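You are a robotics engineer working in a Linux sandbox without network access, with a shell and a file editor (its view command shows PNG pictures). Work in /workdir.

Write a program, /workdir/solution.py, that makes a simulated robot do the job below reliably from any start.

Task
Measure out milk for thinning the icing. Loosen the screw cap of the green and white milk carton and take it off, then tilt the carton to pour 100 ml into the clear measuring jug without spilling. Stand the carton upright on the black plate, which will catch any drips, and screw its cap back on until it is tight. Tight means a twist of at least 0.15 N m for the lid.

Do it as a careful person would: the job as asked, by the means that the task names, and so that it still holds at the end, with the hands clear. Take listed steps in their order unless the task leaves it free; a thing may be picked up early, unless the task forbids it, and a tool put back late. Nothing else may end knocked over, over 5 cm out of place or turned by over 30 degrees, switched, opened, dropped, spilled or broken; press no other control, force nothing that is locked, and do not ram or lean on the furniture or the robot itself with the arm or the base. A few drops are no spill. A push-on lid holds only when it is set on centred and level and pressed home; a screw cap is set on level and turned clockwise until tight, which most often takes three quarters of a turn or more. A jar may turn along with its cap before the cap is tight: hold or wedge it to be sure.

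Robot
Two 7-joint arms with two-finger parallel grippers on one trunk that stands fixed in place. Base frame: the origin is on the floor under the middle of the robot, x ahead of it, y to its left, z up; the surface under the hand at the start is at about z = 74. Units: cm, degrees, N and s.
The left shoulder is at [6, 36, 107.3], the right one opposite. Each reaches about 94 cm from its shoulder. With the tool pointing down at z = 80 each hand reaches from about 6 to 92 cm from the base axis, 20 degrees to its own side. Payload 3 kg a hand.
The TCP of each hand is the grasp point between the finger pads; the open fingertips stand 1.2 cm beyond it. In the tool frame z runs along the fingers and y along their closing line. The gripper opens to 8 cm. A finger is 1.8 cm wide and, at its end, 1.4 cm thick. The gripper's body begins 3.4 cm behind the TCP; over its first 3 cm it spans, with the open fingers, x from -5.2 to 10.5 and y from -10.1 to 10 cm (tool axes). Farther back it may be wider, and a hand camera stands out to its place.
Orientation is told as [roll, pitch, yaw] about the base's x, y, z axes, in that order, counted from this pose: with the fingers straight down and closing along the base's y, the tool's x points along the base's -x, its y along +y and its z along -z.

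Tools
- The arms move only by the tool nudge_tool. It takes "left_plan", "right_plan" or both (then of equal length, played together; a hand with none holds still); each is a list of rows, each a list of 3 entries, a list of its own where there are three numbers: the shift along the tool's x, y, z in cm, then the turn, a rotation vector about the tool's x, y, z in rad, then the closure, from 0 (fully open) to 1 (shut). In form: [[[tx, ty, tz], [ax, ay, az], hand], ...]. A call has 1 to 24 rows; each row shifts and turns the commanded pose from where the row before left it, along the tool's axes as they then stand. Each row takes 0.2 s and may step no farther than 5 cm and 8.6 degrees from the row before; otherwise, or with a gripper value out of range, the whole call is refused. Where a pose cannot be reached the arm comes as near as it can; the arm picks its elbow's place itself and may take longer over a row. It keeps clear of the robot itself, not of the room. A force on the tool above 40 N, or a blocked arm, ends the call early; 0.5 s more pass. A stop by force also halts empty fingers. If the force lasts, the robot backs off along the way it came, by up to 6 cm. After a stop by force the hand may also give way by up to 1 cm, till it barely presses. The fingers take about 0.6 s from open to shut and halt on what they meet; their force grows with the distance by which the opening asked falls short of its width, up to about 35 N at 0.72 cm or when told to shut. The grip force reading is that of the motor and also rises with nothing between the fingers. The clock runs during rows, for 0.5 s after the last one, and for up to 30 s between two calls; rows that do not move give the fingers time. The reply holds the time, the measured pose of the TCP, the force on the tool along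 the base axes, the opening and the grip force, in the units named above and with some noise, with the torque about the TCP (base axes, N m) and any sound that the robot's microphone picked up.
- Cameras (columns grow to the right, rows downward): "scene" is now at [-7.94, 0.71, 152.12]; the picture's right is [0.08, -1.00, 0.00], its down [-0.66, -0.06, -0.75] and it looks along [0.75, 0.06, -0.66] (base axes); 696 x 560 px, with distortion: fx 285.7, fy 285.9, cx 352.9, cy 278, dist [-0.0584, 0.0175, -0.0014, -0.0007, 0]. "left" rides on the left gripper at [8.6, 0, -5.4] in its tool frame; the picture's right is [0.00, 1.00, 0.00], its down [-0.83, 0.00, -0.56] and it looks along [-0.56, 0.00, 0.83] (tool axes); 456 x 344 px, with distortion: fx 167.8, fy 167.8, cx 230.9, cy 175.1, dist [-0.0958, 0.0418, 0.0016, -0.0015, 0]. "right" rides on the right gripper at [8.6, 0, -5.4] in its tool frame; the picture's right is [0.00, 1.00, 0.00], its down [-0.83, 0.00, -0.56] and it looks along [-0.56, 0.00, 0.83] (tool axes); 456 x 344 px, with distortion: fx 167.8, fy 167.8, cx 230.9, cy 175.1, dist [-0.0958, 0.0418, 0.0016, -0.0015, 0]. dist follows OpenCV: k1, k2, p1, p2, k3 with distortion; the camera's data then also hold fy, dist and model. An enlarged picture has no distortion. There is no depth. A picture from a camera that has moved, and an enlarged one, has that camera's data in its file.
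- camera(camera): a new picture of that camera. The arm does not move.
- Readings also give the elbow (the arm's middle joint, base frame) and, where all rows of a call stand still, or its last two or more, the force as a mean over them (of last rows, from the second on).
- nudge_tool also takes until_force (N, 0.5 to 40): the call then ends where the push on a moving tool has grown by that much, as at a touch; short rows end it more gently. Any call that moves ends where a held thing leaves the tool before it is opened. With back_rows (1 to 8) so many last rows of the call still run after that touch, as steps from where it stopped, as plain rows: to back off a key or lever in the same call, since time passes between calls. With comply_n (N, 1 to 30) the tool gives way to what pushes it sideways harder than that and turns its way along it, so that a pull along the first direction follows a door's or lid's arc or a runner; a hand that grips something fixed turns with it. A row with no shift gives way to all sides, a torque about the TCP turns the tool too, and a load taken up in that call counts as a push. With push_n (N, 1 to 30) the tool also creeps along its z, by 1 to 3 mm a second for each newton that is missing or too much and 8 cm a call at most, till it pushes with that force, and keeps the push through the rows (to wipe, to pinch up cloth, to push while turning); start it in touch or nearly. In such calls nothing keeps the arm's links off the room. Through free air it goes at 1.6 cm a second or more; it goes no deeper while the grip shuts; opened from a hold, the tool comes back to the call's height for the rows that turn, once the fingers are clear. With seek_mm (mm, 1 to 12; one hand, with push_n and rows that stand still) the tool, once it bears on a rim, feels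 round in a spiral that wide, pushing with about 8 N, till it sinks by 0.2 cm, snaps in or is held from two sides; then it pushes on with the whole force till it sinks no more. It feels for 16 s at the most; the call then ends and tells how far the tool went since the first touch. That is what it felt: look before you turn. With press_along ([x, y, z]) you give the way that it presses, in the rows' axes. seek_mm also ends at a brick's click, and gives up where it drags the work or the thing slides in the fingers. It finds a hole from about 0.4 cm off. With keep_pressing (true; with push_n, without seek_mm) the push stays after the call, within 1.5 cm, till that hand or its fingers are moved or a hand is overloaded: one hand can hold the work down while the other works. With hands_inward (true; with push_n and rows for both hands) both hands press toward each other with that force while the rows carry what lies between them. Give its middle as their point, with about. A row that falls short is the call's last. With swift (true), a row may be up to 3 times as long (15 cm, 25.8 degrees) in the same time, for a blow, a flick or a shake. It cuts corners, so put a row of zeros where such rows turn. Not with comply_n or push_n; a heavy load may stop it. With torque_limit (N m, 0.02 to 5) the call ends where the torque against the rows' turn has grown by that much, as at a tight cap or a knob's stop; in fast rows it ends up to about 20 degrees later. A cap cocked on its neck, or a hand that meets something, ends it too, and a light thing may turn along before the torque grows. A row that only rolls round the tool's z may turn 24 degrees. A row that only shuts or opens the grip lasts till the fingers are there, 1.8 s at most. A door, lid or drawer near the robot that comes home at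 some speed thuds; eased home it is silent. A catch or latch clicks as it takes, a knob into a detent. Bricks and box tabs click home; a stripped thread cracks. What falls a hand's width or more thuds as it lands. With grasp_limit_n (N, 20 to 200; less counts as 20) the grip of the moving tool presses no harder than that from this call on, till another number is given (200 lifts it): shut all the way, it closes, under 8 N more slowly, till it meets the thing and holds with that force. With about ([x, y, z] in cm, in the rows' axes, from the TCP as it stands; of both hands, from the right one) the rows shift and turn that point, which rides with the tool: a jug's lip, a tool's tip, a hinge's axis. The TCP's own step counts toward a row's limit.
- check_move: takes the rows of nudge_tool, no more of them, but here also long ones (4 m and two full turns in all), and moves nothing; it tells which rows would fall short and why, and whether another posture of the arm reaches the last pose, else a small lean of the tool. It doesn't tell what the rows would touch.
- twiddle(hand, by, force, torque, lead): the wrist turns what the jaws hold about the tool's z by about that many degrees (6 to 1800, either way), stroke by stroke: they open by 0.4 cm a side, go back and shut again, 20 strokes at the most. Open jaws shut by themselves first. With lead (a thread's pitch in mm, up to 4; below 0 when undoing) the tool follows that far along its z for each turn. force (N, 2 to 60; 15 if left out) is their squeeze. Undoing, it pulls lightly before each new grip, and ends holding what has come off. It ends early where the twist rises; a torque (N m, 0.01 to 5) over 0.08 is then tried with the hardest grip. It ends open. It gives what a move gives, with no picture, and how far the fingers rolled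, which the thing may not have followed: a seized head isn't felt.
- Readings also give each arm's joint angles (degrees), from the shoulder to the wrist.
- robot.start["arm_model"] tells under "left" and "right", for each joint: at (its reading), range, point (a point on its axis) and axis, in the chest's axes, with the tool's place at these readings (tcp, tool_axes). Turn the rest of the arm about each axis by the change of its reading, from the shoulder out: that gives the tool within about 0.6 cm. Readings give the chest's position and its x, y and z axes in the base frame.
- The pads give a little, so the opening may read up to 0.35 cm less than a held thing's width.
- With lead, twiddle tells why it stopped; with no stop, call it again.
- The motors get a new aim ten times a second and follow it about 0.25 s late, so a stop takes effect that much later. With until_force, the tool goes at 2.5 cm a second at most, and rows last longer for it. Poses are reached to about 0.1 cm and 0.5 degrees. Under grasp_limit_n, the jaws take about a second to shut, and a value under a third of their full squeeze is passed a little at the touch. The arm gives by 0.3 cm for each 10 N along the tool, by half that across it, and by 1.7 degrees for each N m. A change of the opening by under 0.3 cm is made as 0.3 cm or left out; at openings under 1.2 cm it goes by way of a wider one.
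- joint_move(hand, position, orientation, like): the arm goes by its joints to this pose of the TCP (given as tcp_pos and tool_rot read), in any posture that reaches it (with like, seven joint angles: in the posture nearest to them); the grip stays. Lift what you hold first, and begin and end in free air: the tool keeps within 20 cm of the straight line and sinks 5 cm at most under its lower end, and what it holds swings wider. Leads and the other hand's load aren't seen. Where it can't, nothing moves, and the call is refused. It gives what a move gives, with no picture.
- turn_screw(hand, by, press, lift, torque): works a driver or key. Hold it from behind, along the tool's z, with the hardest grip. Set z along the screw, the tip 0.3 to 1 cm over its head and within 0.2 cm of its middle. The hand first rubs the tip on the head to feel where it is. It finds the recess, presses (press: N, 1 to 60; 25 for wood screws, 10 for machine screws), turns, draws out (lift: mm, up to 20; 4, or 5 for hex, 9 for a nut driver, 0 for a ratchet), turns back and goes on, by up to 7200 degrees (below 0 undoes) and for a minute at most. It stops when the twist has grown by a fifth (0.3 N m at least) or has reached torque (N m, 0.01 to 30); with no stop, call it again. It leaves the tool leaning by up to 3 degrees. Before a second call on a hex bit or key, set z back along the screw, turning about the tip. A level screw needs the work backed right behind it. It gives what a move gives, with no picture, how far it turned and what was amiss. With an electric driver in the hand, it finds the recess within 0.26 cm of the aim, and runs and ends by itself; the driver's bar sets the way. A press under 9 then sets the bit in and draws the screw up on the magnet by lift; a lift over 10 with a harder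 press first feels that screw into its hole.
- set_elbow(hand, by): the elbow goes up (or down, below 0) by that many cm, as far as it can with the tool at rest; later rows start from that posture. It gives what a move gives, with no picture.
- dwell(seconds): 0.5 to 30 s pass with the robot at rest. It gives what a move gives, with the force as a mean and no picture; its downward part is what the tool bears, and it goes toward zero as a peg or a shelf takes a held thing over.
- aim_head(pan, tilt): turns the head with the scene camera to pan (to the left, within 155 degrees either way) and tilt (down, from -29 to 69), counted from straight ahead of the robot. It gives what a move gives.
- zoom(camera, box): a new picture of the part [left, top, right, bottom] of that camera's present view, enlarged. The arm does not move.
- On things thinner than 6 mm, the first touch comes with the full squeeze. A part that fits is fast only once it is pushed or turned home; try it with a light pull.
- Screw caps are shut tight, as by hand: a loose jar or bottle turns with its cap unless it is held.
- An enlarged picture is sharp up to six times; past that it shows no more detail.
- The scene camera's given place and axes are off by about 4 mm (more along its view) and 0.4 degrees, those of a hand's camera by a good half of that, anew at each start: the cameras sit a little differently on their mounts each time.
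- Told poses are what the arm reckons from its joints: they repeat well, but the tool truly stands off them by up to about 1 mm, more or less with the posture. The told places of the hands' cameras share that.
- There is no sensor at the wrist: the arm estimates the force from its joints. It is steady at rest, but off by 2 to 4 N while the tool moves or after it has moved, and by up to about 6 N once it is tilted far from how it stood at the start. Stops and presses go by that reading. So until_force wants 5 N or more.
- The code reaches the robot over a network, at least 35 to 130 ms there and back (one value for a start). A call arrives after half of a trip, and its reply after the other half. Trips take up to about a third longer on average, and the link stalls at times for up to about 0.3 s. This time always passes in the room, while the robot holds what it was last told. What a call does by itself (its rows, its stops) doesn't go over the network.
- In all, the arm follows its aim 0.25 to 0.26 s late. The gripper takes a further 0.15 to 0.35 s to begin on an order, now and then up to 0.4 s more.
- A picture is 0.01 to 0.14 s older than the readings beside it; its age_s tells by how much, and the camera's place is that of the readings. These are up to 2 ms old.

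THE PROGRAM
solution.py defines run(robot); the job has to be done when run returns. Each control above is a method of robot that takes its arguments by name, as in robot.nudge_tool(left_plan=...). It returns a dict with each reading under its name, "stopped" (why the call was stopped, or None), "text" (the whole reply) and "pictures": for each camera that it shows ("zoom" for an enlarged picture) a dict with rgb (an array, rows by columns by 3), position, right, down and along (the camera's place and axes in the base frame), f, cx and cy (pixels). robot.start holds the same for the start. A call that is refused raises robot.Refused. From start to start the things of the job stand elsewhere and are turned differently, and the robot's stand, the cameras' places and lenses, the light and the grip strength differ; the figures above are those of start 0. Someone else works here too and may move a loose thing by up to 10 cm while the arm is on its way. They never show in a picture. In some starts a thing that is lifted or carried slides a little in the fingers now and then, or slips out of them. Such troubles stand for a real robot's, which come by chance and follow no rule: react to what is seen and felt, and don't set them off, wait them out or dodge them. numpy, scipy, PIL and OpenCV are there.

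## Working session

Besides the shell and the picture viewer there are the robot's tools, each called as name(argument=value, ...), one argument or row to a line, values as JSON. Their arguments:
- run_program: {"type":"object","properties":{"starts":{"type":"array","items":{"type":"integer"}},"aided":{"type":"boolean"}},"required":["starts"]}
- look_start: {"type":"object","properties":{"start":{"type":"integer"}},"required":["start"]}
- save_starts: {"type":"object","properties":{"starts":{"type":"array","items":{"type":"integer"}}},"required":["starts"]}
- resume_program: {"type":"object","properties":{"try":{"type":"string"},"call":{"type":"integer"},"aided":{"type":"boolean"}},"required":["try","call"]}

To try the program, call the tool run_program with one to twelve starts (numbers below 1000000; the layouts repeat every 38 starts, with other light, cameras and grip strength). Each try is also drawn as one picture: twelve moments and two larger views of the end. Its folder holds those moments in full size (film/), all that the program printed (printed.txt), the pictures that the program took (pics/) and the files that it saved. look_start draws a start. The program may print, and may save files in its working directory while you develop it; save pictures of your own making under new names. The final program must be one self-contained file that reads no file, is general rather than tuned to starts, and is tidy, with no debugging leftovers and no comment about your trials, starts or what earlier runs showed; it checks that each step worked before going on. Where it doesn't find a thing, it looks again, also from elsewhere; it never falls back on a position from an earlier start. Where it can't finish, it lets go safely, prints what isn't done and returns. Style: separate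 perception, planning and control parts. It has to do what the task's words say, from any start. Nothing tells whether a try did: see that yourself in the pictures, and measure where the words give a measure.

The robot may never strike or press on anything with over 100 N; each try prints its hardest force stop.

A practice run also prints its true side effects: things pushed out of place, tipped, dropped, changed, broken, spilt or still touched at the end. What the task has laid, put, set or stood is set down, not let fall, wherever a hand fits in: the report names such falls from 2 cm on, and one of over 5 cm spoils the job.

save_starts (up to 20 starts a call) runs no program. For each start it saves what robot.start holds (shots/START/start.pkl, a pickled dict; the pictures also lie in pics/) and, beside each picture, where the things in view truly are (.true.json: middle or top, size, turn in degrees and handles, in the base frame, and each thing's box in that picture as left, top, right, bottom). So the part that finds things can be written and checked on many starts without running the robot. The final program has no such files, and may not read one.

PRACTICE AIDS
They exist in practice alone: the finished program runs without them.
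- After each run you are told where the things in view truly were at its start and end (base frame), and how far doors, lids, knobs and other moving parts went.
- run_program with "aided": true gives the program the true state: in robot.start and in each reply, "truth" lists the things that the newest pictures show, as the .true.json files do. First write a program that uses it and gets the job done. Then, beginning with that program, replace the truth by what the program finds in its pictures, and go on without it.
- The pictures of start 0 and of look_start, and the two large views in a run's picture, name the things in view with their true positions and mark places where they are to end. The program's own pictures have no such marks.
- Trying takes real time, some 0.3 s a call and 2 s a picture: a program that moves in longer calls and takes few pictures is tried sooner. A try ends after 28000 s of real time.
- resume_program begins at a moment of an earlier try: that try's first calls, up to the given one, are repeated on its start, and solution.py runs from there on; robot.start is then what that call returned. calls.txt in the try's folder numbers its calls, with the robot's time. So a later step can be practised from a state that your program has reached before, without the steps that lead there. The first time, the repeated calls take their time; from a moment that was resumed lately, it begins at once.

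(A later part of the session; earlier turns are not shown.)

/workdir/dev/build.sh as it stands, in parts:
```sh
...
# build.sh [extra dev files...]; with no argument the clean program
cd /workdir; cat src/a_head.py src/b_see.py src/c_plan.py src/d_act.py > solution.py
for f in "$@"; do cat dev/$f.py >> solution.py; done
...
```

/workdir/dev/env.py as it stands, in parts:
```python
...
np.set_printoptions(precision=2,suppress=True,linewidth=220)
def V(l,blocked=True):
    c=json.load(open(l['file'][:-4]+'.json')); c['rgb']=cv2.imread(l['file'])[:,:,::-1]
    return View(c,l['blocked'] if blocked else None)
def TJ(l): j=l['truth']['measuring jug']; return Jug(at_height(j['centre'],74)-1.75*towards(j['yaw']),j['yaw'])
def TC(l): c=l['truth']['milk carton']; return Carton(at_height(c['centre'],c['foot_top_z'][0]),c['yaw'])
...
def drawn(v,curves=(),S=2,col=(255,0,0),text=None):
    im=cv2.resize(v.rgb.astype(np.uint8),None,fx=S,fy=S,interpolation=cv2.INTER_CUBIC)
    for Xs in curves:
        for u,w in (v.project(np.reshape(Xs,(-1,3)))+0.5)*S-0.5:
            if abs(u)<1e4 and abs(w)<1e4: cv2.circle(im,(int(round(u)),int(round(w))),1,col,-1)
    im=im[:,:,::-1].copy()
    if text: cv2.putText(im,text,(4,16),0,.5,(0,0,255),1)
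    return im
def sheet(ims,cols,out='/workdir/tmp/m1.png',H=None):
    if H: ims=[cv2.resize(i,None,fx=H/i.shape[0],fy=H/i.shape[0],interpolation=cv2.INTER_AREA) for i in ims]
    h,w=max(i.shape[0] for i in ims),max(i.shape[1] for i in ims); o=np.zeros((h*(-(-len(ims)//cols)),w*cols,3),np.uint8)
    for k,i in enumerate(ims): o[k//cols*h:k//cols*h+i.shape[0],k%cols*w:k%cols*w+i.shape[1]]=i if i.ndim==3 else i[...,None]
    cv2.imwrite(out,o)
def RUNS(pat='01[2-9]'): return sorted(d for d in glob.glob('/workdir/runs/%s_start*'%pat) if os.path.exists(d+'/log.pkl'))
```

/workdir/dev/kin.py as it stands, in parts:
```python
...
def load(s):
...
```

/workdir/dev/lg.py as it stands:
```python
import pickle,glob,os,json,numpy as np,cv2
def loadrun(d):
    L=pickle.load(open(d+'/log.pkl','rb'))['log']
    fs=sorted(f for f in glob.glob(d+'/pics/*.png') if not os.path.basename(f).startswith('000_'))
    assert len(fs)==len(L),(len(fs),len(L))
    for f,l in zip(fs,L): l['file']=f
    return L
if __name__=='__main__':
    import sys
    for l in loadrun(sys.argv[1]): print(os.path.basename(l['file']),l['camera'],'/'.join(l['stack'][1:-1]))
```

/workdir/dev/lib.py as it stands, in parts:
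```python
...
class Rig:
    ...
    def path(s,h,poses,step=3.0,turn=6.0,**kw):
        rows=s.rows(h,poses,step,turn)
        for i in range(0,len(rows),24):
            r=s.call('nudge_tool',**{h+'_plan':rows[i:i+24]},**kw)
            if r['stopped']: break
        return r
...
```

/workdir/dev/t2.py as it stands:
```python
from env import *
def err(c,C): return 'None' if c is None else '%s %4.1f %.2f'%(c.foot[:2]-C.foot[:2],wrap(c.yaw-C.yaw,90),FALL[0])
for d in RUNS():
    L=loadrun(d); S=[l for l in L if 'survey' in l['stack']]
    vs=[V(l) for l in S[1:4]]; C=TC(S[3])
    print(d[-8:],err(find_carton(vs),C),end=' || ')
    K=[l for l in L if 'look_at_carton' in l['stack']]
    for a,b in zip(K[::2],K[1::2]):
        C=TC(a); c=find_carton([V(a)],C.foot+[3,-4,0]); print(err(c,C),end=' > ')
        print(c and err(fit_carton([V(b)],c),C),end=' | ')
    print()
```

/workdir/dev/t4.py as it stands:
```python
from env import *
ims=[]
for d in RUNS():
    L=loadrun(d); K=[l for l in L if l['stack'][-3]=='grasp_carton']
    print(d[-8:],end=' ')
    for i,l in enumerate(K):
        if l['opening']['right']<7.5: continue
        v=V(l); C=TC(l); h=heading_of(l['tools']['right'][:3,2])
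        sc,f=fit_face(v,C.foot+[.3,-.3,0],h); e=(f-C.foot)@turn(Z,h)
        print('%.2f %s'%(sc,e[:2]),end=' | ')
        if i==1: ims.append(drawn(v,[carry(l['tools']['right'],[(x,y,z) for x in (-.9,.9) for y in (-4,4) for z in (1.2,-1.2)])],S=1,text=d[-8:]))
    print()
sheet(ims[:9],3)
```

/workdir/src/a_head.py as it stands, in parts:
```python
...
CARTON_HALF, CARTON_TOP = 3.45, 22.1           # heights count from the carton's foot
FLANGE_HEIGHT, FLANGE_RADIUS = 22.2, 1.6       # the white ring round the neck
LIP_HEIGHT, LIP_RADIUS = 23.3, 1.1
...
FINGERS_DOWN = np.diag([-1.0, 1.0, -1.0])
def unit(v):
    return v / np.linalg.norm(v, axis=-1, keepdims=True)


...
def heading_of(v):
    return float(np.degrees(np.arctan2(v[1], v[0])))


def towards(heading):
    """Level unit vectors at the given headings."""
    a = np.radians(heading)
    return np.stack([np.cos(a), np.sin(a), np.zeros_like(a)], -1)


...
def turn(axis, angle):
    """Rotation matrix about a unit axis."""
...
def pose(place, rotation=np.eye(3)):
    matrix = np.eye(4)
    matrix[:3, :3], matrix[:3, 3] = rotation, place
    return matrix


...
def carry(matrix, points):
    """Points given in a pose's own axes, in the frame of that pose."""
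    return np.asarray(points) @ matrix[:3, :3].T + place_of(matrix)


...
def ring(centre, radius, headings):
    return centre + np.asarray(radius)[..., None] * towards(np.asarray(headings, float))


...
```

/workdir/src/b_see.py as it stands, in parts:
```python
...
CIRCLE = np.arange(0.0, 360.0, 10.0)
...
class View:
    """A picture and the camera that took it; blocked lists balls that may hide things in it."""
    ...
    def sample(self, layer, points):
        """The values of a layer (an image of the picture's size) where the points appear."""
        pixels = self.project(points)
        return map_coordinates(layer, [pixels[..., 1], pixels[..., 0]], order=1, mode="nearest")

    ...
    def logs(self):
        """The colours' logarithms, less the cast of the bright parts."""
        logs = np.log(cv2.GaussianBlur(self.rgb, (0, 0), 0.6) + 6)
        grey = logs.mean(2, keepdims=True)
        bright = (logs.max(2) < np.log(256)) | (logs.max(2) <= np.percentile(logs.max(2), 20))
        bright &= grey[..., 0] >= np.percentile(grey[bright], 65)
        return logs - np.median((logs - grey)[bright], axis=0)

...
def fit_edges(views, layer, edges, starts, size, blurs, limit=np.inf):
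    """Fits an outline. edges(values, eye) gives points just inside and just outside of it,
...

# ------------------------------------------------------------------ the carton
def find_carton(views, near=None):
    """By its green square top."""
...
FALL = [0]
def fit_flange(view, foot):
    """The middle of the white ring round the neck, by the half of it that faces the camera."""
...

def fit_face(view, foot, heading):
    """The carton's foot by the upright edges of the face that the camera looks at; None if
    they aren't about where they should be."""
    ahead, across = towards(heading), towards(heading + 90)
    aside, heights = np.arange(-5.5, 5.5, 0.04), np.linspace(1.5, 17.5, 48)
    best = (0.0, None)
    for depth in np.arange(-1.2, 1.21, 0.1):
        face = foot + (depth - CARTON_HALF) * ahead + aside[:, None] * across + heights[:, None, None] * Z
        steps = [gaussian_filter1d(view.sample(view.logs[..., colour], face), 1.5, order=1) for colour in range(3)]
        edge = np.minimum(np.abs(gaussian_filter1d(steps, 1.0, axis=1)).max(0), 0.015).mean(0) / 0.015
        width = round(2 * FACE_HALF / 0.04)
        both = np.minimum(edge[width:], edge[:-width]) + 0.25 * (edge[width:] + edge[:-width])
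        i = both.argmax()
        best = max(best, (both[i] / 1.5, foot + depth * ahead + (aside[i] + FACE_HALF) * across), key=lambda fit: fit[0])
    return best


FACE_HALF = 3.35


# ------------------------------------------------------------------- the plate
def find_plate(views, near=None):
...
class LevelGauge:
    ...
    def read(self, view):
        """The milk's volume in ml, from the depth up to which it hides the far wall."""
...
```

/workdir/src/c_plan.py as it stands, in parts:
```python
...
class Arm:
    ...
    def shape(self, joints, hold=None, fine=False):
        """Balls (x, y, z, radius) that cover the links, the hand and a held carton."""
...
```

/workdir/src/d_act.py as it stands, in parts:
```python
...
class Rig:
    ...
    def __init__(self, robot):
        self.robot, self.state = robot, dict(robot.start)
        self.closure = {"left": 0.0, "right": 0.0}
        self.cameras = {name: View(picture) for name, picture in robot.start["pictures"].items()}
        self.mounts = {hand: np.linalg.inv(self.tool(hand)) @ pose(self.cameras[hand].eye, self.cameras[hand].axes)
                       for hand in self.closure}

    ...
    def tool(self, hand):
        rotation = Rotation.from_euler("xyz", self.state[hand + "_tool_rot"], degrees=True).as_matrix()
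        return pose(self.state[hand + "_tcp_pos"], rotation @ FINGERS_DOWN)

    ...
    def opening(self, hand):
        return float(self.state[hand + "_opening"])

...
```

View /workdir/tmp/m1.png

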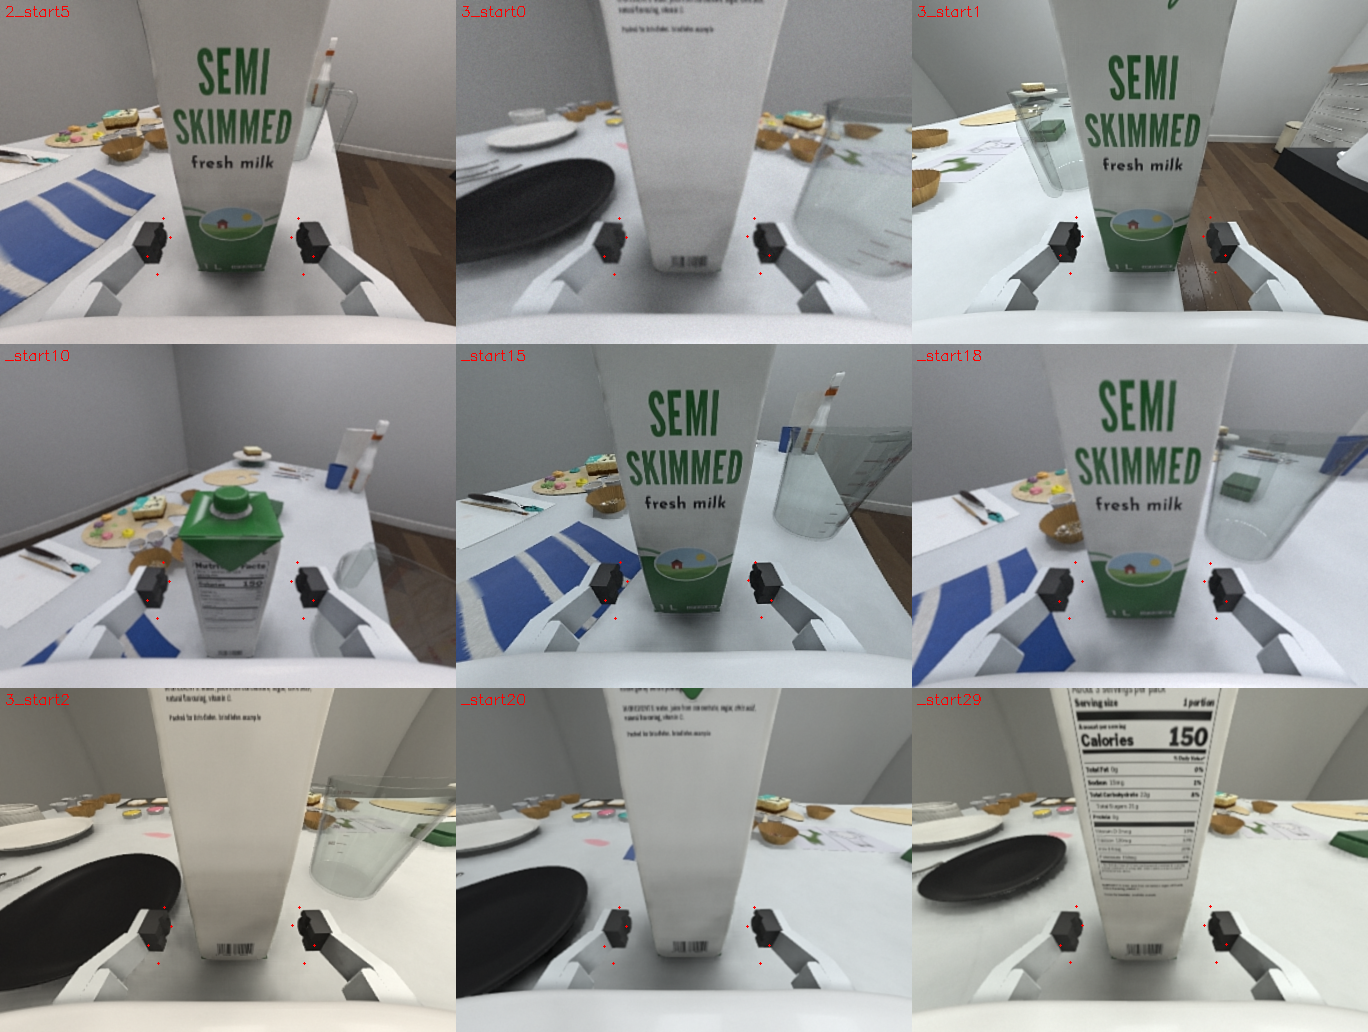

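```bash
cd /workdir; cat > dev/t5.py <<'EOF'
from env import *
# rectify the pads onto the plane x=+0.7 of the tool
ims=[];R=[]
ys=np.arange(3.2,7,0.02); zs=np.arange(2.6,-3.0,-0.02)
for n in range(38):
    s=pickle.load(open('/workdir/shots/%d/start.pkl'%n,'rb'))
    for h in ('left','right'):
        v=View(s['pictures'][h]); T=pose(s[h+'_tcp_pos'],Rotation.from_euler('xyz',s[h+'_tool_rot'],degrees=True).as_matrix()@FINGERS_DOWN)
        pair=[]
        for sg in (-1,1):
            P=np.stack(np.broadcast_arrays(0.75,sg*ys[None],zs[:,None]),-1)
            pair.append(v.sample(v.rgb.mean(2),carry(T,P)))
        R.append(pair)
        if n==0: print(s[h+'_opening'],carry(np.linalg.inv(T),v.eye))
R=np.array(R,np.float32); np.save('/workdir/tmp/pads.npy',R)
A=R.reshape(-1,*R.shape[2:]); M=A.mean(0)
for it in range(3):
    B=[]
    for a in A:
        t=M[60:-60,30:-40]; r=cv2.matchTemplate(a,t,cv2.TM_CCOEFF_NORMED); _,mx,_,(x,y)=cv2.minMaxLoc(r)
        B.append((x-30,y-60,mx))
    B=np.array(B); B[:,:2]-=np.median(B[:,:2],0)*0+B[B[:,2]>.7,:2].mean(0)
    M=np.mean([cv2.warpAffine(a,np.float32([[1,0,-b[0]],[0,1,-b[1]]]),a.shape[::-1],borderMode=cv2.BORDER_REPLICATE) for a,b in zip(A,B) if b[2]>.7],0)
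print((B[:,2]>.7).mean(),B[B[:,2]>.7,:2].std(0)*.02)
im=cv2.resize(np.clip((M/255)**.6*255,0,255).astype(np.uint8),None,fx=3,fy=3,interpolation=cv2.INTER_CUBIC); im=cv2.cvtColor(im,cv2.COLOR_GRAY2BGR)
for y in np.arange(3.5,7,.5):
    u=int((y-3.2)/.02*3); cv2.line(im,(u,0),(u,900),(0,0,255),1); cv2.putText(im,'%.1f'%y,(u,12),0,.4,(0,0,255))
for z in np.arange(-2.5,2.6,.5):
    u=int((2.6-z)/.02*3); cv2.line(im,(0,u),(900,u),(0,0,255),1); cv2.putText(im,'%.1f'%z,(0,u),0,.4,(0,0,255))
o=[cv2.resize(A[i].astype(np.uint8),None,fx=3,fy=3) for i in (4,31)]
sheet([im]+o,3)
EOF
python3 dev/t5.py
```

```text
8.01 [ 8.57  0.03 -5.49]
8.01 [ 8.61  0.03 -5.44]
0.9210526315789473 [0.23 0.2 ]
```

View /workdir/tmp/m1.png

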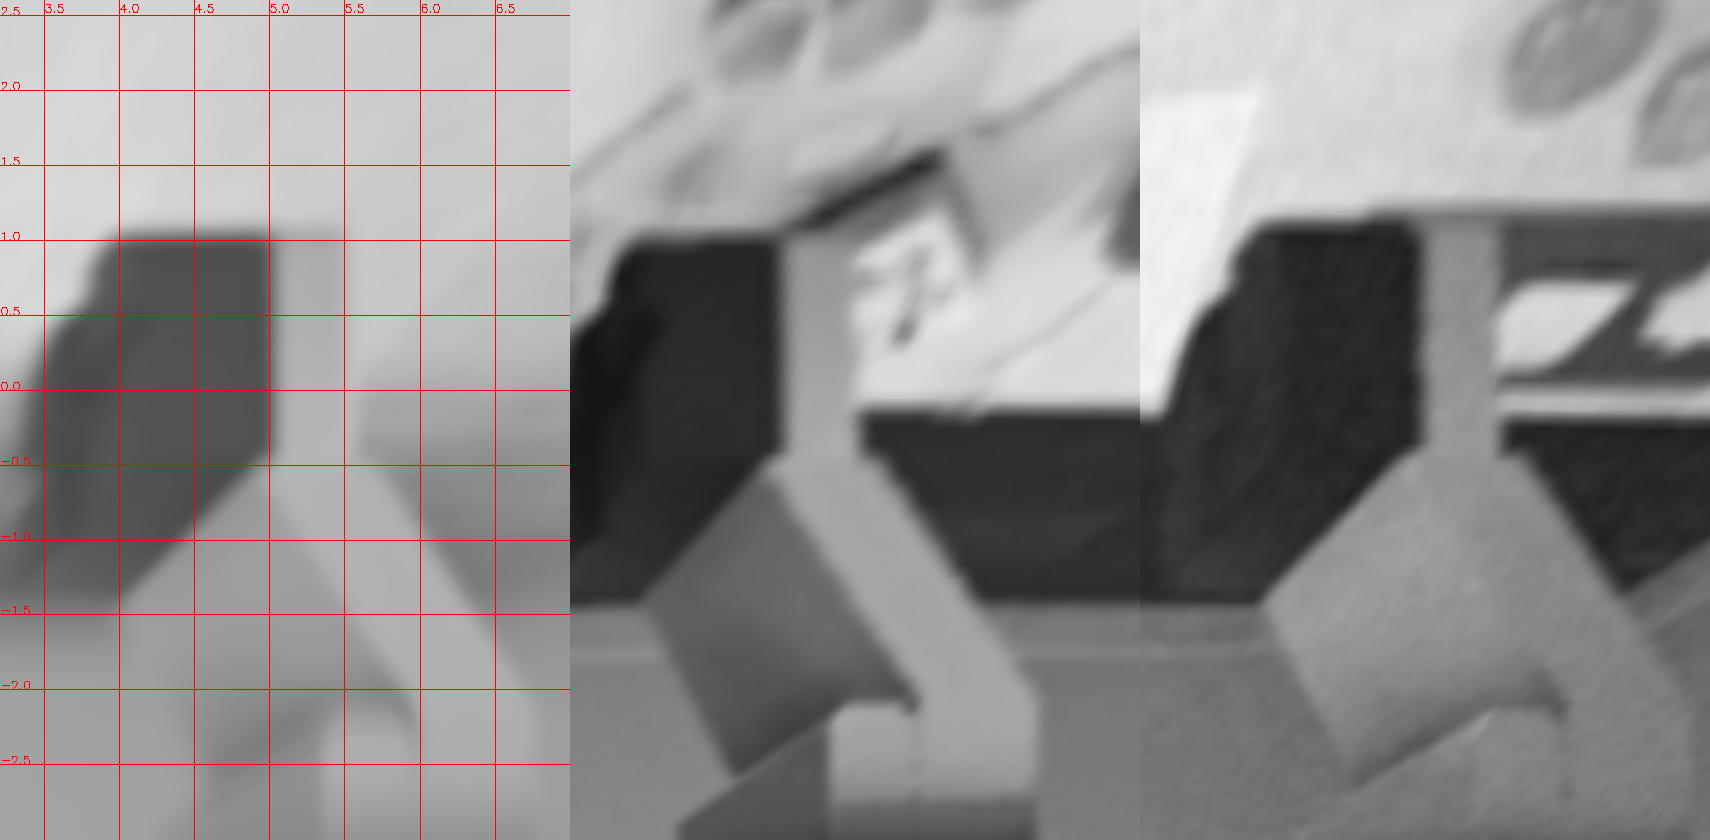

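```bash
cd /workdir; python3 - <<'EOF'
s=open('src/b_see.py').read()
s=s.replace('''# ------------------------------------------------------------------ the carton
def find_carton''','''def camera_offset(view, tool):
    """How far a hand's camera sits off its told place, in the tool's axes, by the outline of
    the dark pads of the open fingers."""
    corners = np.array([(0.75, 4.1, 1.03), (0.75, 5.0, 1.03), (0.75, 5.0, -0.4), (0.75, 4.0, -1.42)])
    sides = np.diff(corners, axis=0)
    points = (corners[:-1] + np.linspace(0.2, 0.8, 5)[:, None, None] * sides).reshape(-1, 3)
    out = np.tile(np.cross(X, unit(sides)), (5, 1))
    points, out = (np.vstack([half, half * (1, -1, 1)]) for half in (points, out))

    def edges(offset, eye, gap):
        return carry(tool, points - offset - gap * out), carry(tool, points - offset + gap * out)

    starts = np.array(sorted(itertools.product((-0.4, 0, 0.4), repeat=3), key=np.linalg.norm))
    offset, fall, _ = fit_edges([view], lambda view: -view.rgb.mean(2) / 255, edges, starts, (1, 1, 1), (0.3, 0.08))
    FALL[0] = fall
    return offset if fall > 0.05 and np.abs(offset).max() < 1.0 else np.zeros(3)


# ------------------------------------------------------------------ the carton
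def find_carton''')
open('src/b_see.py','w').write(s)
s=open('dev/env.py').read()
s=s.replace('''    return View(c,l['blocked'] if blocked else None)
''','''    v=View(c,l['blocked'] if blocked else None); h=l['camera']
    if h!='scene' and fix: v.eye=v.eye+l['tools'][h][:3,:3]@OFF(l)
    return v
_OFF={}
def OFF(l):
    d=os.path.dirname(l['file']); h=l['camera']
    if (d,h) not in _OFF:
        k=[k for k in loadrun(os.path.dirname(d)) if k['camera']==h and k['kind']=='camera'][0]
        _OFF[d,h]=camera_offset(V(k,False,False),k['tools'][h])
    return _OFF[d,h]
''').replace("def V(l,blocked=True)","def V(l,blocked=True,fix=True)")
open('dev/env.py','w').write(s)
EOF
cat > dev/t6.py <<'EOF'
from env import *
O=[]
for n in range(38):
    s=pickle.load(open('/workdir/shots/%d/start.pkl'%n,'rb'))
    for h in ('left','right'):
        v=View(s['pictures'][h]); T=pose(s[h+'_tcp_pos'],Rotation.from_euler('xyz',s[h+'_tool_rot'],degrees=True).as_matrix()@FINGERS_DOWN)
        O.append(np.r_[camera_offset(v,T),FALL[0]])
O=np.array(O); print(O.mean(0),O.std(0),O.min(0),O.max(0),(np.abs(O[:,:3]).sum(1)==0).sum())
for d in RUNS():
    L=loadrun(d); K=[l for l in L if l['camera']=='right' and l['kind']=='camera' and l['opening']['right']>7.9][:4]
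    print(d[-8:],*[camera_offset(V(k,False,False),k['tools']['right']) for k in K])
EOF
python3 dev/t6.py; python3 dev/t2.py; python3 dev/t4.py
```

```text
[-0.04  0.05  0.    0.32] [0.22 0.16 0.25 0.05] [-0.61 -0.29 -0.53  0.23] [0.37 0.45 0.68 0.46] 0
2_start5 [-0.39 -0.09  0.2 ] [-0.36 -0.03  0.25] [-0.38  0.    0.27] [-0.35 -0.04  0.22]
3_start0 [-0.2  -0.14  0.09] [-0.19 -0.12  0.16] [-0.17 -0.15  0.15] [-0.17 -0.15  0.16]
3_start1 [-0.12 -0.09 -0.02] [-0.14 -0.06  0.07] [-0.11 -0.06  0.08] [-0.11 -0.03  0.13]
_start10 [-0.22 -0.01  0.15] [-0.17 -0.12  0.16] [-0.18 -0.11  0.14] [-0.16 -0.09  0.16]
_start15 [-0.37  0.06 -0.05] [-0.34  0.11  0.  ] [-0.31  0.09 -0.01] [-0.32  0.1   0.01]
_start18 [-0.59  0.18  0.56] [-0.61  0.11  0.54] [-0.53  0.1   0.55] [-0.57  0.11  0.56]
3_start2 [-0.23 -0.2   0.13] [-0.21 -0.15  0.12] [-0.24 -0.14  0.11] [-0.26 -0.17  0.11]
_start20 [ 0.34 -0.24 -0.37] [ 0.25 -0.3  -0.38] [ 0.35 -0.3  -0.39] [ 0.25 -0.3  -0.38]
_start29 [-0.01 -0.13  0.01] [-0.01 -0.14  0.08] [ 0.02 -0.16  0.05] [ 0.01 -0.13  0.05]
3_start3 [ 0.29  0.15 -0.49] [ 0.35  0.11 -0.47] [ 0.29  0.11 -0.46] [ 0.32  0.09 -0.49]
_start33 [0.02 0.03 0.18] [ 0.03 -0.06  0.17] [ 0.05 -0.05  0.13] [ 0.02 -0.06  0.15]
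3_start7 [-0.13  0.04 -0.08] [-0.15 -0.   -0.06] [-0.17  0.01 -0.06] [-0.12 -0.04 -0.06]
3_start9 [ 0.23  0.06 -0.49] [ 0.24  0.12 -0.46] [ 0.27  0.1  -0.46] [ 0.24  0.13 -0.45]
2_start5 [-0.31  0.45]  1.2 0.49 || [0.15 0.08]  0.7 0.83 > [0.05 0.1 ]  0.6 0.89 | [0.08 0.28]  0.5 0.78 > [-0.02  0.17]  0.7 0.86 | 
3_start0 [0.18 0.47] -0.0 0.48 || [-0.15  0.08]  0.3 0.78 > [-0.13  0.02] -0.0 0.92 | 
3_start1 [-0.04  0.06]  0.5 0.40 || [0.08 0.03]  0.6 0.76 > [0.06 0.08]  0.1 0.87 | [-0.02  0.19] -0.4 0.80 > [-0.05  0.11] -0.0 0.84 | 
_start10 [ 0.07 -0.11]  0.8 0.33 || [-0.05  0.1 ] -0.1 0.82 > [-0.17  0.09] -0.4 0.93 | [-0.2   0.02] -0.1 0.73 > [-0.19 -0.03] -0.8 0.88 | [-0.14 -0.07]  0.3 0.80 > [-0.15 -0.14]  0.4 0.93 | 
_start15 [-0.05 -0.04] -1.5 0.55 || [ 0.1  -0.02]  0.0 0.79 > [-0.01 -0.03]  0.5 0.88 | 
_start18 [ 0.17 -0.03] -2.3 0.32 || [ 0.22 -0.01] -0.3 0.72 > [ 0.08 -0.01]  0.0 0.82 | [ 0.14 -0.  ]  0.0 0.80 > [ 0.07 -0.05]  0.4 0.86 | [ 0.19 -0.03]  0.3 0.80 > [ 0.13 -0.08]  0.5 0.86 | [0.18 0.08]  0.4 0.76 > [ 0.11 -0.01]  0.2 0.84 | 
3_start2 [ 0.1  -0.06]  0.5 0.66 || [0.06 0.14]  0.7 0.76 > [0.03 0.06] -0.1 0.87 | 
_start20 [-0.03  0.18] -3.6 0.42 || [ 0.12 -0.05] -0.3 0.78 > [ 0.1 -0.1] -0.2 0.89 | [ 0.11 -0.07] -0.4 0.78 > [ 0.07 -0.15] -0.6 0.89 | 
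_start29 [ 0.08 -0.02] -0.2 0.36 || [0.1  0.01] -1.6 0.78 > [ 0.07 -0.07] -1.3 0.88 | [ 0.17 -0.07]  0.4 0.78 > [ 0.1  -0.14] -0.5 0.90 | 
3_start3 [0.14 0.06] -0.9 0.41 || [0.1  0.01]  0.8 0.80 > [0.06 0.  ] -0.8 0.90 | [0.14 0.08]  0.6 0.82 > [ 0.08 -0.02] -0.4 0.91 | [0.09 0.01] -0.5 0.81 > [ 0.07 -0.  ] -0.9 0.91 | [0.02 0.07]  0.3 0.76 > [0.01 0.03] -0.5 0.89 | [0.13 0.07] -0.0 0.82 > [ 0.08 -0.02] -0.2 0.90 | 
_start33 [ 0.13 -0.06] -2.6 0.49 || [ 0.06 -0.05]  0.6 0.78 > [ 0.01 -0.1 ]  0.5 0.85 | 
3_start7 [0.2  0.27] -2.2 0.35 || [ 0.13 -0.11]  0.2 0.84 > [ 0.04 -0.15] -0.3 0.88 | [ 0.27 -0.04]  0.6 0.76 > [ 0.15 -0.1 ] -0.5 0.86 | 
3_start9 [ 0.96 -0.27]  4.4 0.29 || [0.22 0.03]  0.8 0.73 > [0.21 0.05] -0.7 0.83 | 
2_start5 1.00 [0.6  0.16] | 0.99 [0.5  0.12] | 
3_start0 0.97 [ 0.52 -0.03] | 0.98 [ 0.42 -0.03] | 
3_start1 1.00 [ 0.4  -0.09] | 0.99 [ 0.4  -0.05] | 1.00 [0.36 0.06] | 1.00 [0.16 0.06] | 
_start10 0.78 [0.81 0.03] | 0.83 [ 0.51 -0.09] | 0.97 [ 0.85 -0.15] | 0.92 [ 0.15 -0.03] | 
_start15 1.00 [0.71 0.21] | 0.97 [0.41 0.01] | 
_start18 0.96 [ 0.42 -0.04] | 0.96 [0.42 0.  ] | 0.99 [ 0.56 -0.02] | 0.99 [ 0.16 -0.02] | 0.99 [ 0.56 -0.06] | 1.00 [ 0.26 -0.1 ] | 
3_start2 0.98 [ 0.51 -0.04] | 0.99 [ 0.61 -0.16] | 
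_start20 0.97 [ 0.37 -0.11] | 0.97 [ 0.47 -0.03] | 
_start29 0.96 [ 0.58 -0.07] | 0.96 [ 0.48 -0.06] | 
3_start3 0.80 [0.91 0.04] | 0.78 [0.81 0.  ] | 0.79 [ 0.7  -0.01] | 0.80 [0.8  0.07] | 0.96 [ 0.75 -0.07] | 0.98 [ 0.36 -0.02] | 
_start33 0.99 [ 0.41 -0.3 ] | 0.99 [ 0.31 -0.19] | 
3_start7 0.99 [0.38 0.01] | 0.99 [ 0.37 -0.07] | 
3_start9 0.88 [0.21 0.09] | 0.99 [0.51 0.09] | 
```

```bash
cd /workdir; sed -i 's/^FACE_HALF = 3.35/FACE_HALF = 3.22/' src/b_see.py; cat > dev/t7.py <<'EOF'
from env import *
ims=[]
for d in RUNS():
    L=loadrun(d); K=[l for l in L if l['stack'][-3]=='grasp_carton' and l['opening']['right']>7.5]
    print(d[-8:],end=' ')
    for l in K[:2]:
        v=V(l); C=TC(l); h=heading_of(l['tools']['right'][:3,2])
        for sh in ((0,0),(2.5,0),(-2.5,0),(0,4),(5,1)):
            sc,f=fit_face(v,C.foot+turn(Z,h)@np.r_[sh,0],h); e=(f-C.foot)@turn(Z,h)
            print('%.2f'%sc,e[:2] if sh==(0,0) else '',end=' ')
        print('|',end=' ')
    K=[l for l in L if 'find_neck' in l['stack']]
    for a,b in zip(K[::2],K[1::2]):
        C=TC(a); E=[];R=[]
        for l in (a,b):
            v=V(l); m=fit_flange(v,C.foot+[.8,-.9,0])
            if m is None: print('None',end=' '); ims.append(drawn(v,S=1,text=d[-8:])); continue
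            E.append(np.c_[np.eye(2),l['tools']['left'][:2,:2]]); R.append(m[:2])
            if len(ims)<4 or l is b and 'recap' in l['stack']: ims.append(drawn(v,[ring(m,FLANGE_RADIUS,CIRCLE)],S=1,text=d[-8:]))
        if len(E)==2:
            x=np.linalg.lstsq(np.vstack(E),np.concatenate(R),rcond=None)[0]; print('N',x[:2]-C.foot[:2],x[2:],end=' ')
    print()
sheet(ims[:12],4,H=270)
EOF
python3 dev/t7.py
```

```text
2_start5 1.00 [0.   0.24] 0.70  0.55  0.58  0.73  | 0.98 [0.1  0.12] 0.74  0.67  0.68  0.73  | N [0.06 0.11] [-0.14 -0.07] N [-0.01  0.08] [-0.1  -0.04] 
3_start0 0.97 [-0.1  0. ] 0.27  0.62  0.60  0.26  | 0.97 [-0.   -0.04] 0.31  0.79  0.58  0.25  | N [-0.  0.] [-0.1   0.01] 
3_start1 1.00 [-0.1  -0.08] 0.68  0.56  0.60  0.73  | 0.98 [ 0.   -0.04] 0.74  0.79  0.63  0.72  | N [ 0.01 -0.03] [-0.11 -0.07] 
_start10 0.77 [-0.4  -0.04] 0.56  0.34  0.54  0.53  | 0.81 [ 0.1  -0.08] 0.55  0.37  0.52  0.47  | N [-0.12  0.05] [-0.1   0.05] N [-0.06 -0.01] [-0.09  0.07] 
_start15 1.00 [0.1  0.16] 0.69  0.62  0.63  0.72  | 0.98 [0.3  0.12] 0.72  0.68  0.70  0.73  | 
_start18 0.98 [ 0.   -0.04] 0.67  0.62  0.59  0.69  | 0.96 [ 0.1 -0. ] 0.71  0.80  0.66  0.69  | N [-0.03 -0.05] [-0.1   0.08] N [0.61 0.01] [-0.19  0.06] 
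3_start2 0.98 [-0.  0.] 0.29  0.65  0.60  0.20  | 0.98 [ 0.3  -0.12] 0.26  0.64  0.48  0.21  | N [ 0.  -0.1] [0.03 0.08] 
_start20 0.97 [ 0.1  -0.04] 0.29  0.57  0.65  0.19  | 0.98 [ 0.1  -0.04] 0.22  0.69  0.52  0.21  | N [0.04 0.03] [-0.03  0.01] N [ 0.01 -0.06] [-0.02 -0.  ] 
_start29 0.96 [ 0.1  -0.04] 0.67  0.50  0.53  0.50  | 0.96 [ 0.1  -0.04] 0.59  0.73  0.45  0.44  | N [-0.01  0.03] [-0.    0.08] N [0.38 0.06] [-0.12  0.05] 
3_start3 0.77 [0.2  0.08] 0.63  0.52  0.54  0.63  | 0.73 [0.4  0.04] 0.66  0.30  0.46  0.57  | N [ 0. -0.] [-0.05  0.06] N [-0.06 -0.02] [-0.05  0.1 ] 
_start33 0.99 [-0.   -0.28] 0.68  0.56  0.53  0.73  | 1.00 [ 0.1  -0.12] 0.74  0.65  0.58  0.74  | N [-0.03 -0.01] [-0.01  0.05] 
3_start7 0.99 [-0.3  -0.04] 0.66  0.64  0.64  0.73  | 0.99 [ 0.   -0.08] 0.75  0.66  0.61  0.74  | N [-0.01 -0.11] [-0.06 -0.02] N [-0.06 -0.08] [0.01 0.01] 
3_start9 0.89 [-0.2   0.12] 0.68  0.58  0.63  0.54  | 0.99 [-0.    0.12] 0.65  0.63  0.64  0.52  | N [ 0.02 -0.07] [-0.02  0.01] 
```

View /workdir/tmp/m1.png

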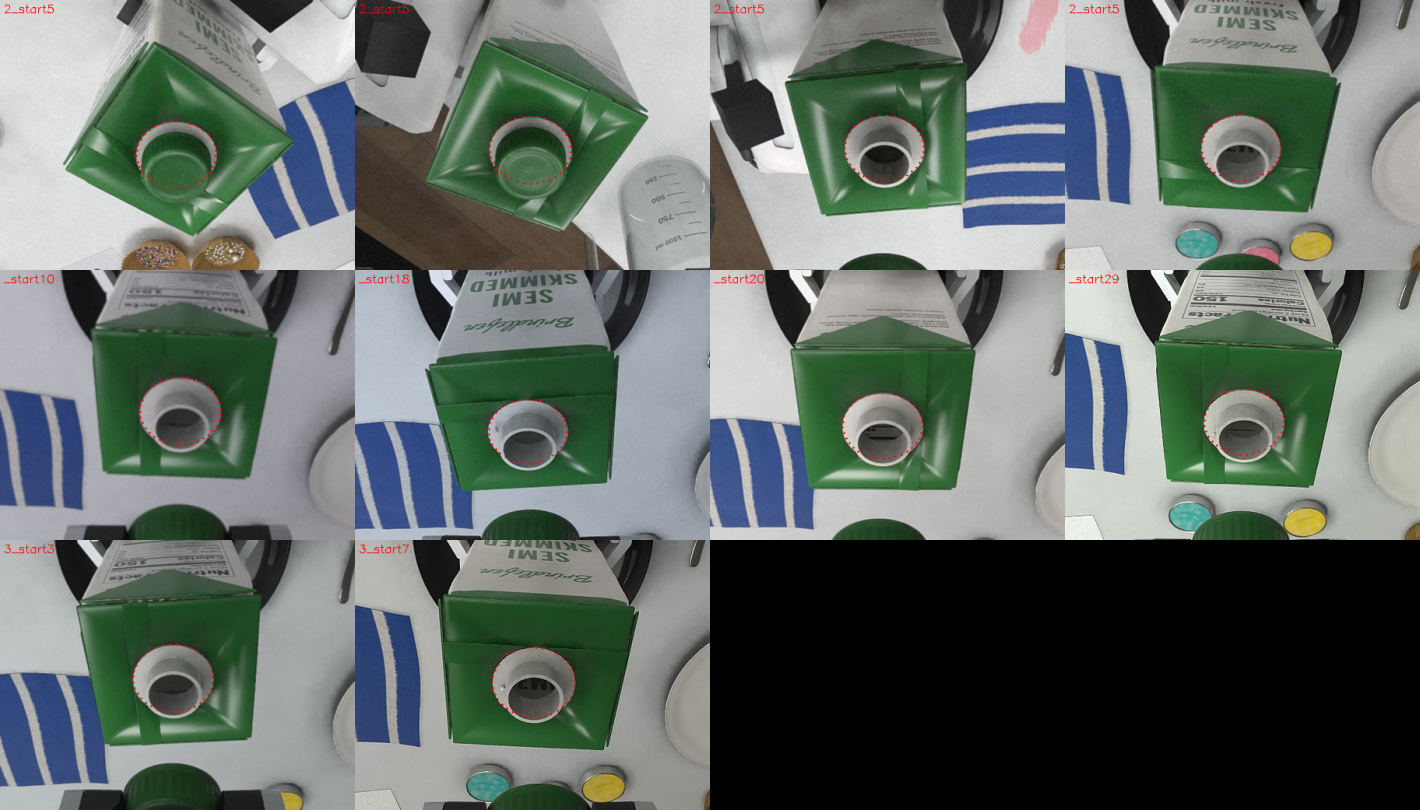

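```bash
cd /workdir; python3 - <<'EOF'
s=open('src/b_see.py').read()
old=s[s.index("def fit_face("):s.index("# ------------------------------------------------------------------- the plate")]
new='''def fit_face(view, foot, heading):
    """The carton's foot by the upright edges of the face that the camera looks at; None if
    they aren't about where they should be."""
    ahead, across = towards(heading), towards(heading + 90)
    aside, heights = np.arange(-7.5, 7.5, 0.04), np.linspace(1.5, 17.5, 48)
    width, fits = round(2 * FACE_HALF / 0.04), []
    for depth in np.arange(-3.0, 4.0, 0.1):
        face = foot + (depth - CARTON_HALF) * ahead + aside[:, None] * across + heights[:, None, None] * Z
        steps = gaussian_filter1d([view.sample(view.logs[..., colour], face) for colour in range(3)], 1.5, order=1)
        edge = np.minimum(np.abs(gaussian_filter1d(steps, 2.0, axis=1)).max(0) / 0.02, 1).mean(0)
        edge -= 0.5 * gaussian_filter1d(edge, 12)
        both = np.minimum(edge[width:], edge[:-width]) + 0.25 * (edge[width:] + edge[:-width])
        fits.append((both.max(), depth, aside[both.argmax()] + FACE_HALF))
    score, depth, side = max(fits)
    FALL[0] = score
    return foot + depth * ahead + side * across if score > 0.5 and max(abs(depth), abs(side)) < 1.3 else None


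'''
open('src/b_see.py','w').write(s.replace(old,new))
s=open('src/a_head.py').read()
s=s.replace("FLANGE_HEIGHT, FLANGE","FACE_HALF = 3.22                               # of a face, up to its rounded edges\nFLANGE_HEIGHT, FLANGE",1)
open('src/a_head.py','w').write(s)
EOF
cat > dev/t7.py <<'EOF'
from env import *
for d in RUNS():
    L=loadrun(d); K=[l for l in L if l['stack'][-3]=='grasp_carton' and l['opening']['right']>7.5]
    print(d[-8:],end=' ')
    for l in K[:2]:
        v=V(l); C=TC(l); h=heading_of(l['tools']['right'][:3,2]); t=time.time()
        for sh in ((0.3,0.2),(2.5,0),(-2.5,0),(0,4),(5,1),(-6,1),(-4,-5)):
            f=fit_face(v,C.foot+turn(Z,h)@np.r_[sh,0],h)
            print('%.2f'%FALL[0],'' if f is None else ((f-C.foot)@turn(Z,h))[:2],end=' ')
        print('|',end=' ')
    print('%.1f'%((time.time()-t)/7))
EOF
python3 dev/t7.py
```

```text
2_start5 1.09 [0.1 0.2] 1.09  1.09  1.07  0.72 [4.5 1.6] 0.69  0.52  | 1.12 [0.1  0.12] 1.12  1.12  1.09  0.74 [4.8  2.04] 0.62  0.55  | 0.3
3_start0 1.05 [-0.1  0. ] 1.05  1.05  1.00  0.24  0.59  0.56  | 1.10 [0. 0.] 1.10  1.10  1.08  0.26  0.59  0.52  | 0.3
3_start1 1.12 [-0.1  -0.04] 1.12  1.12  1.03  0.70  0.67  0.67  | 1.10 [ 0.   -0.04] 1.10  1.10  1.03  0.71 [4.8  2.08] 0.71  0.69  | 0.3
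_start10 0.79 [-0.4  -0.04] 0.79  0.79  0.73  0.49  0.57  0.55  | 0.84 [ 0.2  -0.08] 0.84  0.84  0.77  0.50  0.32  0.31  | 0.3
_start15 1.04 [0.2  0.16] 1.04  1.04  1.03  0.73  0.61  0.57 [-3.2  -5.36] | 1.03 [0.2  0.08] 1.03  1.03  1.01  0.72  0.59  0.63  | 0.3
_start18 1.01 [ 0.   -0.04] 1.01  1.01  0.99  0.67  0.66 [-4.9   1.28] 0.65  | 0.96 [ 0.1 -0. ] 0.96  0.96  0.96  0.71  0.75  0.58  | 0.3
3_start2 1.08 [0.1 0. ] 1.08  1.08  1.06  0.20  0.60  0.60 [-2.8  -5.56] | 1.08 [ 0.3  -0.12] 1.08  1.08  1.07  0.22  0.60  0.60  | 0.3
_start20 1.04 [ 0.1  -0.04] 1.04  1.04  1.02  0.21  0.66 [-5.4   1.64] 0.54  | 1.11 [ 0.   -0.04] 1.11  1.11  1.09  0.22  0.72  0.60  | 0.3
_start29 0.96 [-0.4  0. ] 0.96  0.96  0.96  0.55  0.63  0.51  | 1.06 [0.2 0. ] 1.06  1.06  1.03  0.54  0.64  0.57  | 0.3
3_start3 0.75 [0.2  0.08] 0.75  0.75  0.72  0.60 [4.1  0.08] 0.30  0.42  | 0.77 [0.4  0.04] 0.77  0.77  0.72  0.64  0.24  0.32  | 0.3
_start33 1.04 [ 0.1  -0.24] 1.04  1.04  0.99  0.71  0.63  0.68 [-4.6  -5.32] | 1.08 [ 0.1  -0.12] 1.08  1.08  1.00  0.71  0.69  0.69  | 0.3
3_start7 1.06 [-0.1  0. ] 1.06  1.06  1.02  0.68 [5.4  1.48] 0.61 [-6.3   1.68] 0.58  | 1.04 [ 0.   -0.04] 1.04  1.04  1.02  0.73  0.65  0.59  | 0.3
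3_start9 0.92 [-0.2   0.12] 0.92  0.92  0.91  0.58  0.66 [-5.7   1.48] 0.65  | 1.10 [0.   0.08] 1.10  1.10  1.09  0.56  0.60  0.70 [-4.2  -4.84] | 0.3
```

```bash
cd /workdir; python3 - <<'EOF'
s=open('src/b_see.py').read()
s=s.replace('''def fit_face(view, foot, heading):''','''def fit_face(view, foot, heading, least):''')
s=s.replace('''    they aren't about where they should be."""
    ahead, across = towards(heading), towards(heading + 90)
    aside, heights = np.arange(-7.5, 7.5, 0.04), np.linspace(1.5, 17.5, 48)
''','''    they aren't about where they should be, or show less clearly than least."""
    ahead, across = towards(heading), towards(heading + 90)
    aside, heights = np.arange(-7.5, 7.5, 0.04), np.linspace(-16, 0, 48) + min(view.eye[2] - foot[2] + 0.4, 21.0)
''').replace("if score > 0.5 and max(abs(depth)","if score > least and max(abs(depth)")
open('src/b_see.py','w').write(s)
EOF
sed -i 's/np.r_\[sh,0\],h)/np.r_[sh,0],h,0.8)/' dev/t7.py; python3 dev/t7.py | grep -E "start10|start3 "
cat > dev/t8.py <<'EOF'
from env import *
def truehold(l):
    c=l['truth']['milk carton']; T=l['tools']['right']; p=carry(np.linalg.inv(T),c['centre'])
    return p,c['tilt']
ims=[]
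for d in RUNS():
    L=loadrun(d); ref=None; out=[]; last=None
    for l in L:
        if l['camera']!='right' or l['opening']['right']>7.5: continue
        p,t=truehold(l)
        if l['stack'][-3]=='grasp_carton': ref=(l,p); last=p; out.append('REF'); continue
        if np.abs(p-last).max()>0.15:
            out.append('%s %s t%d/%d'%(os.path.basename(l['file'])[:3],(p-ref[1])[[0,2]],t,l['tilt'])); last=p
            if len(ims)<24 and np.abs(p-ref[1]).max()<5: ims+=[drawn(V(ref[0]),S=1,text=d[-8:]),drawn(V(l),S=1,text=out[-1])]
    print(d[-8:],' '.join(out))
sheet(ims[:24],6,H=195)
EOF
python3 dev/t8.py; python3 -c "
import pickle;L=pickle.load(open('/workdir/runs/013_start18/log.pkl','rb'))['log'];print(L[-5]['truth']['milk carton'],L[-5]['truth']['lid'])"
```

```text
_start10 0.96 [-0.1  -0.08] 0.96  0.96  0.86  0.67  0.60  0.62  | 0.98 [0.3 0. ] 0.98  0.98  0.90  0.61  0.52  0.45  | 0.3
3_start3 0.83 [0.1 0. ] 0.83  0.83  0.79  0.72  0.44  0.48  | 0.86 [ 0.2  -0.04] 0.86  0.86  0.84  0.75  0.41  0.46  | 0.3
2_start5 REF
3_start0 REF 068 [-0.15  0.09] t30/30
3_start1 REF REF
_start10 REF REF
_start15 REF
_start18 REF REF 081 [-4.02 -0.31] t1/0 REF 120 [-0.07  0.19] t3/0 179 [0.09 0.11] t77/77 277 [-0.25  0.42] t7/0
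3_start2 REF 052 [-4.71  0.16] t4/0
_start20 REF
_start29 REF 066 [-0.32  0.08] t1/0 073 [-0.37  0.23] t45/45 083 [-0.52  0.4 ] t63/63 155 [-0.36  0.39] t84/83
3_start3 REF REF REF
_start33 REF
3_start7 REF
3_start9 REF
{'name': 'milk carton', 'centre': [55.2, 15.7, 86.4], 'size': [6.9, 6.9, 23.3], 'yaw': 92.0, 'tilt': 3, 'foot_top_z': [74.6, 98.2]} {'name': 'lid', 'centre': [55.4, 15.9, 103.3], 'size': [2.7, 2.7, 1.1], 'yaw': -76.0, 'tilt': 0, 'foot_top_z': [102.8, 103.9]}
```

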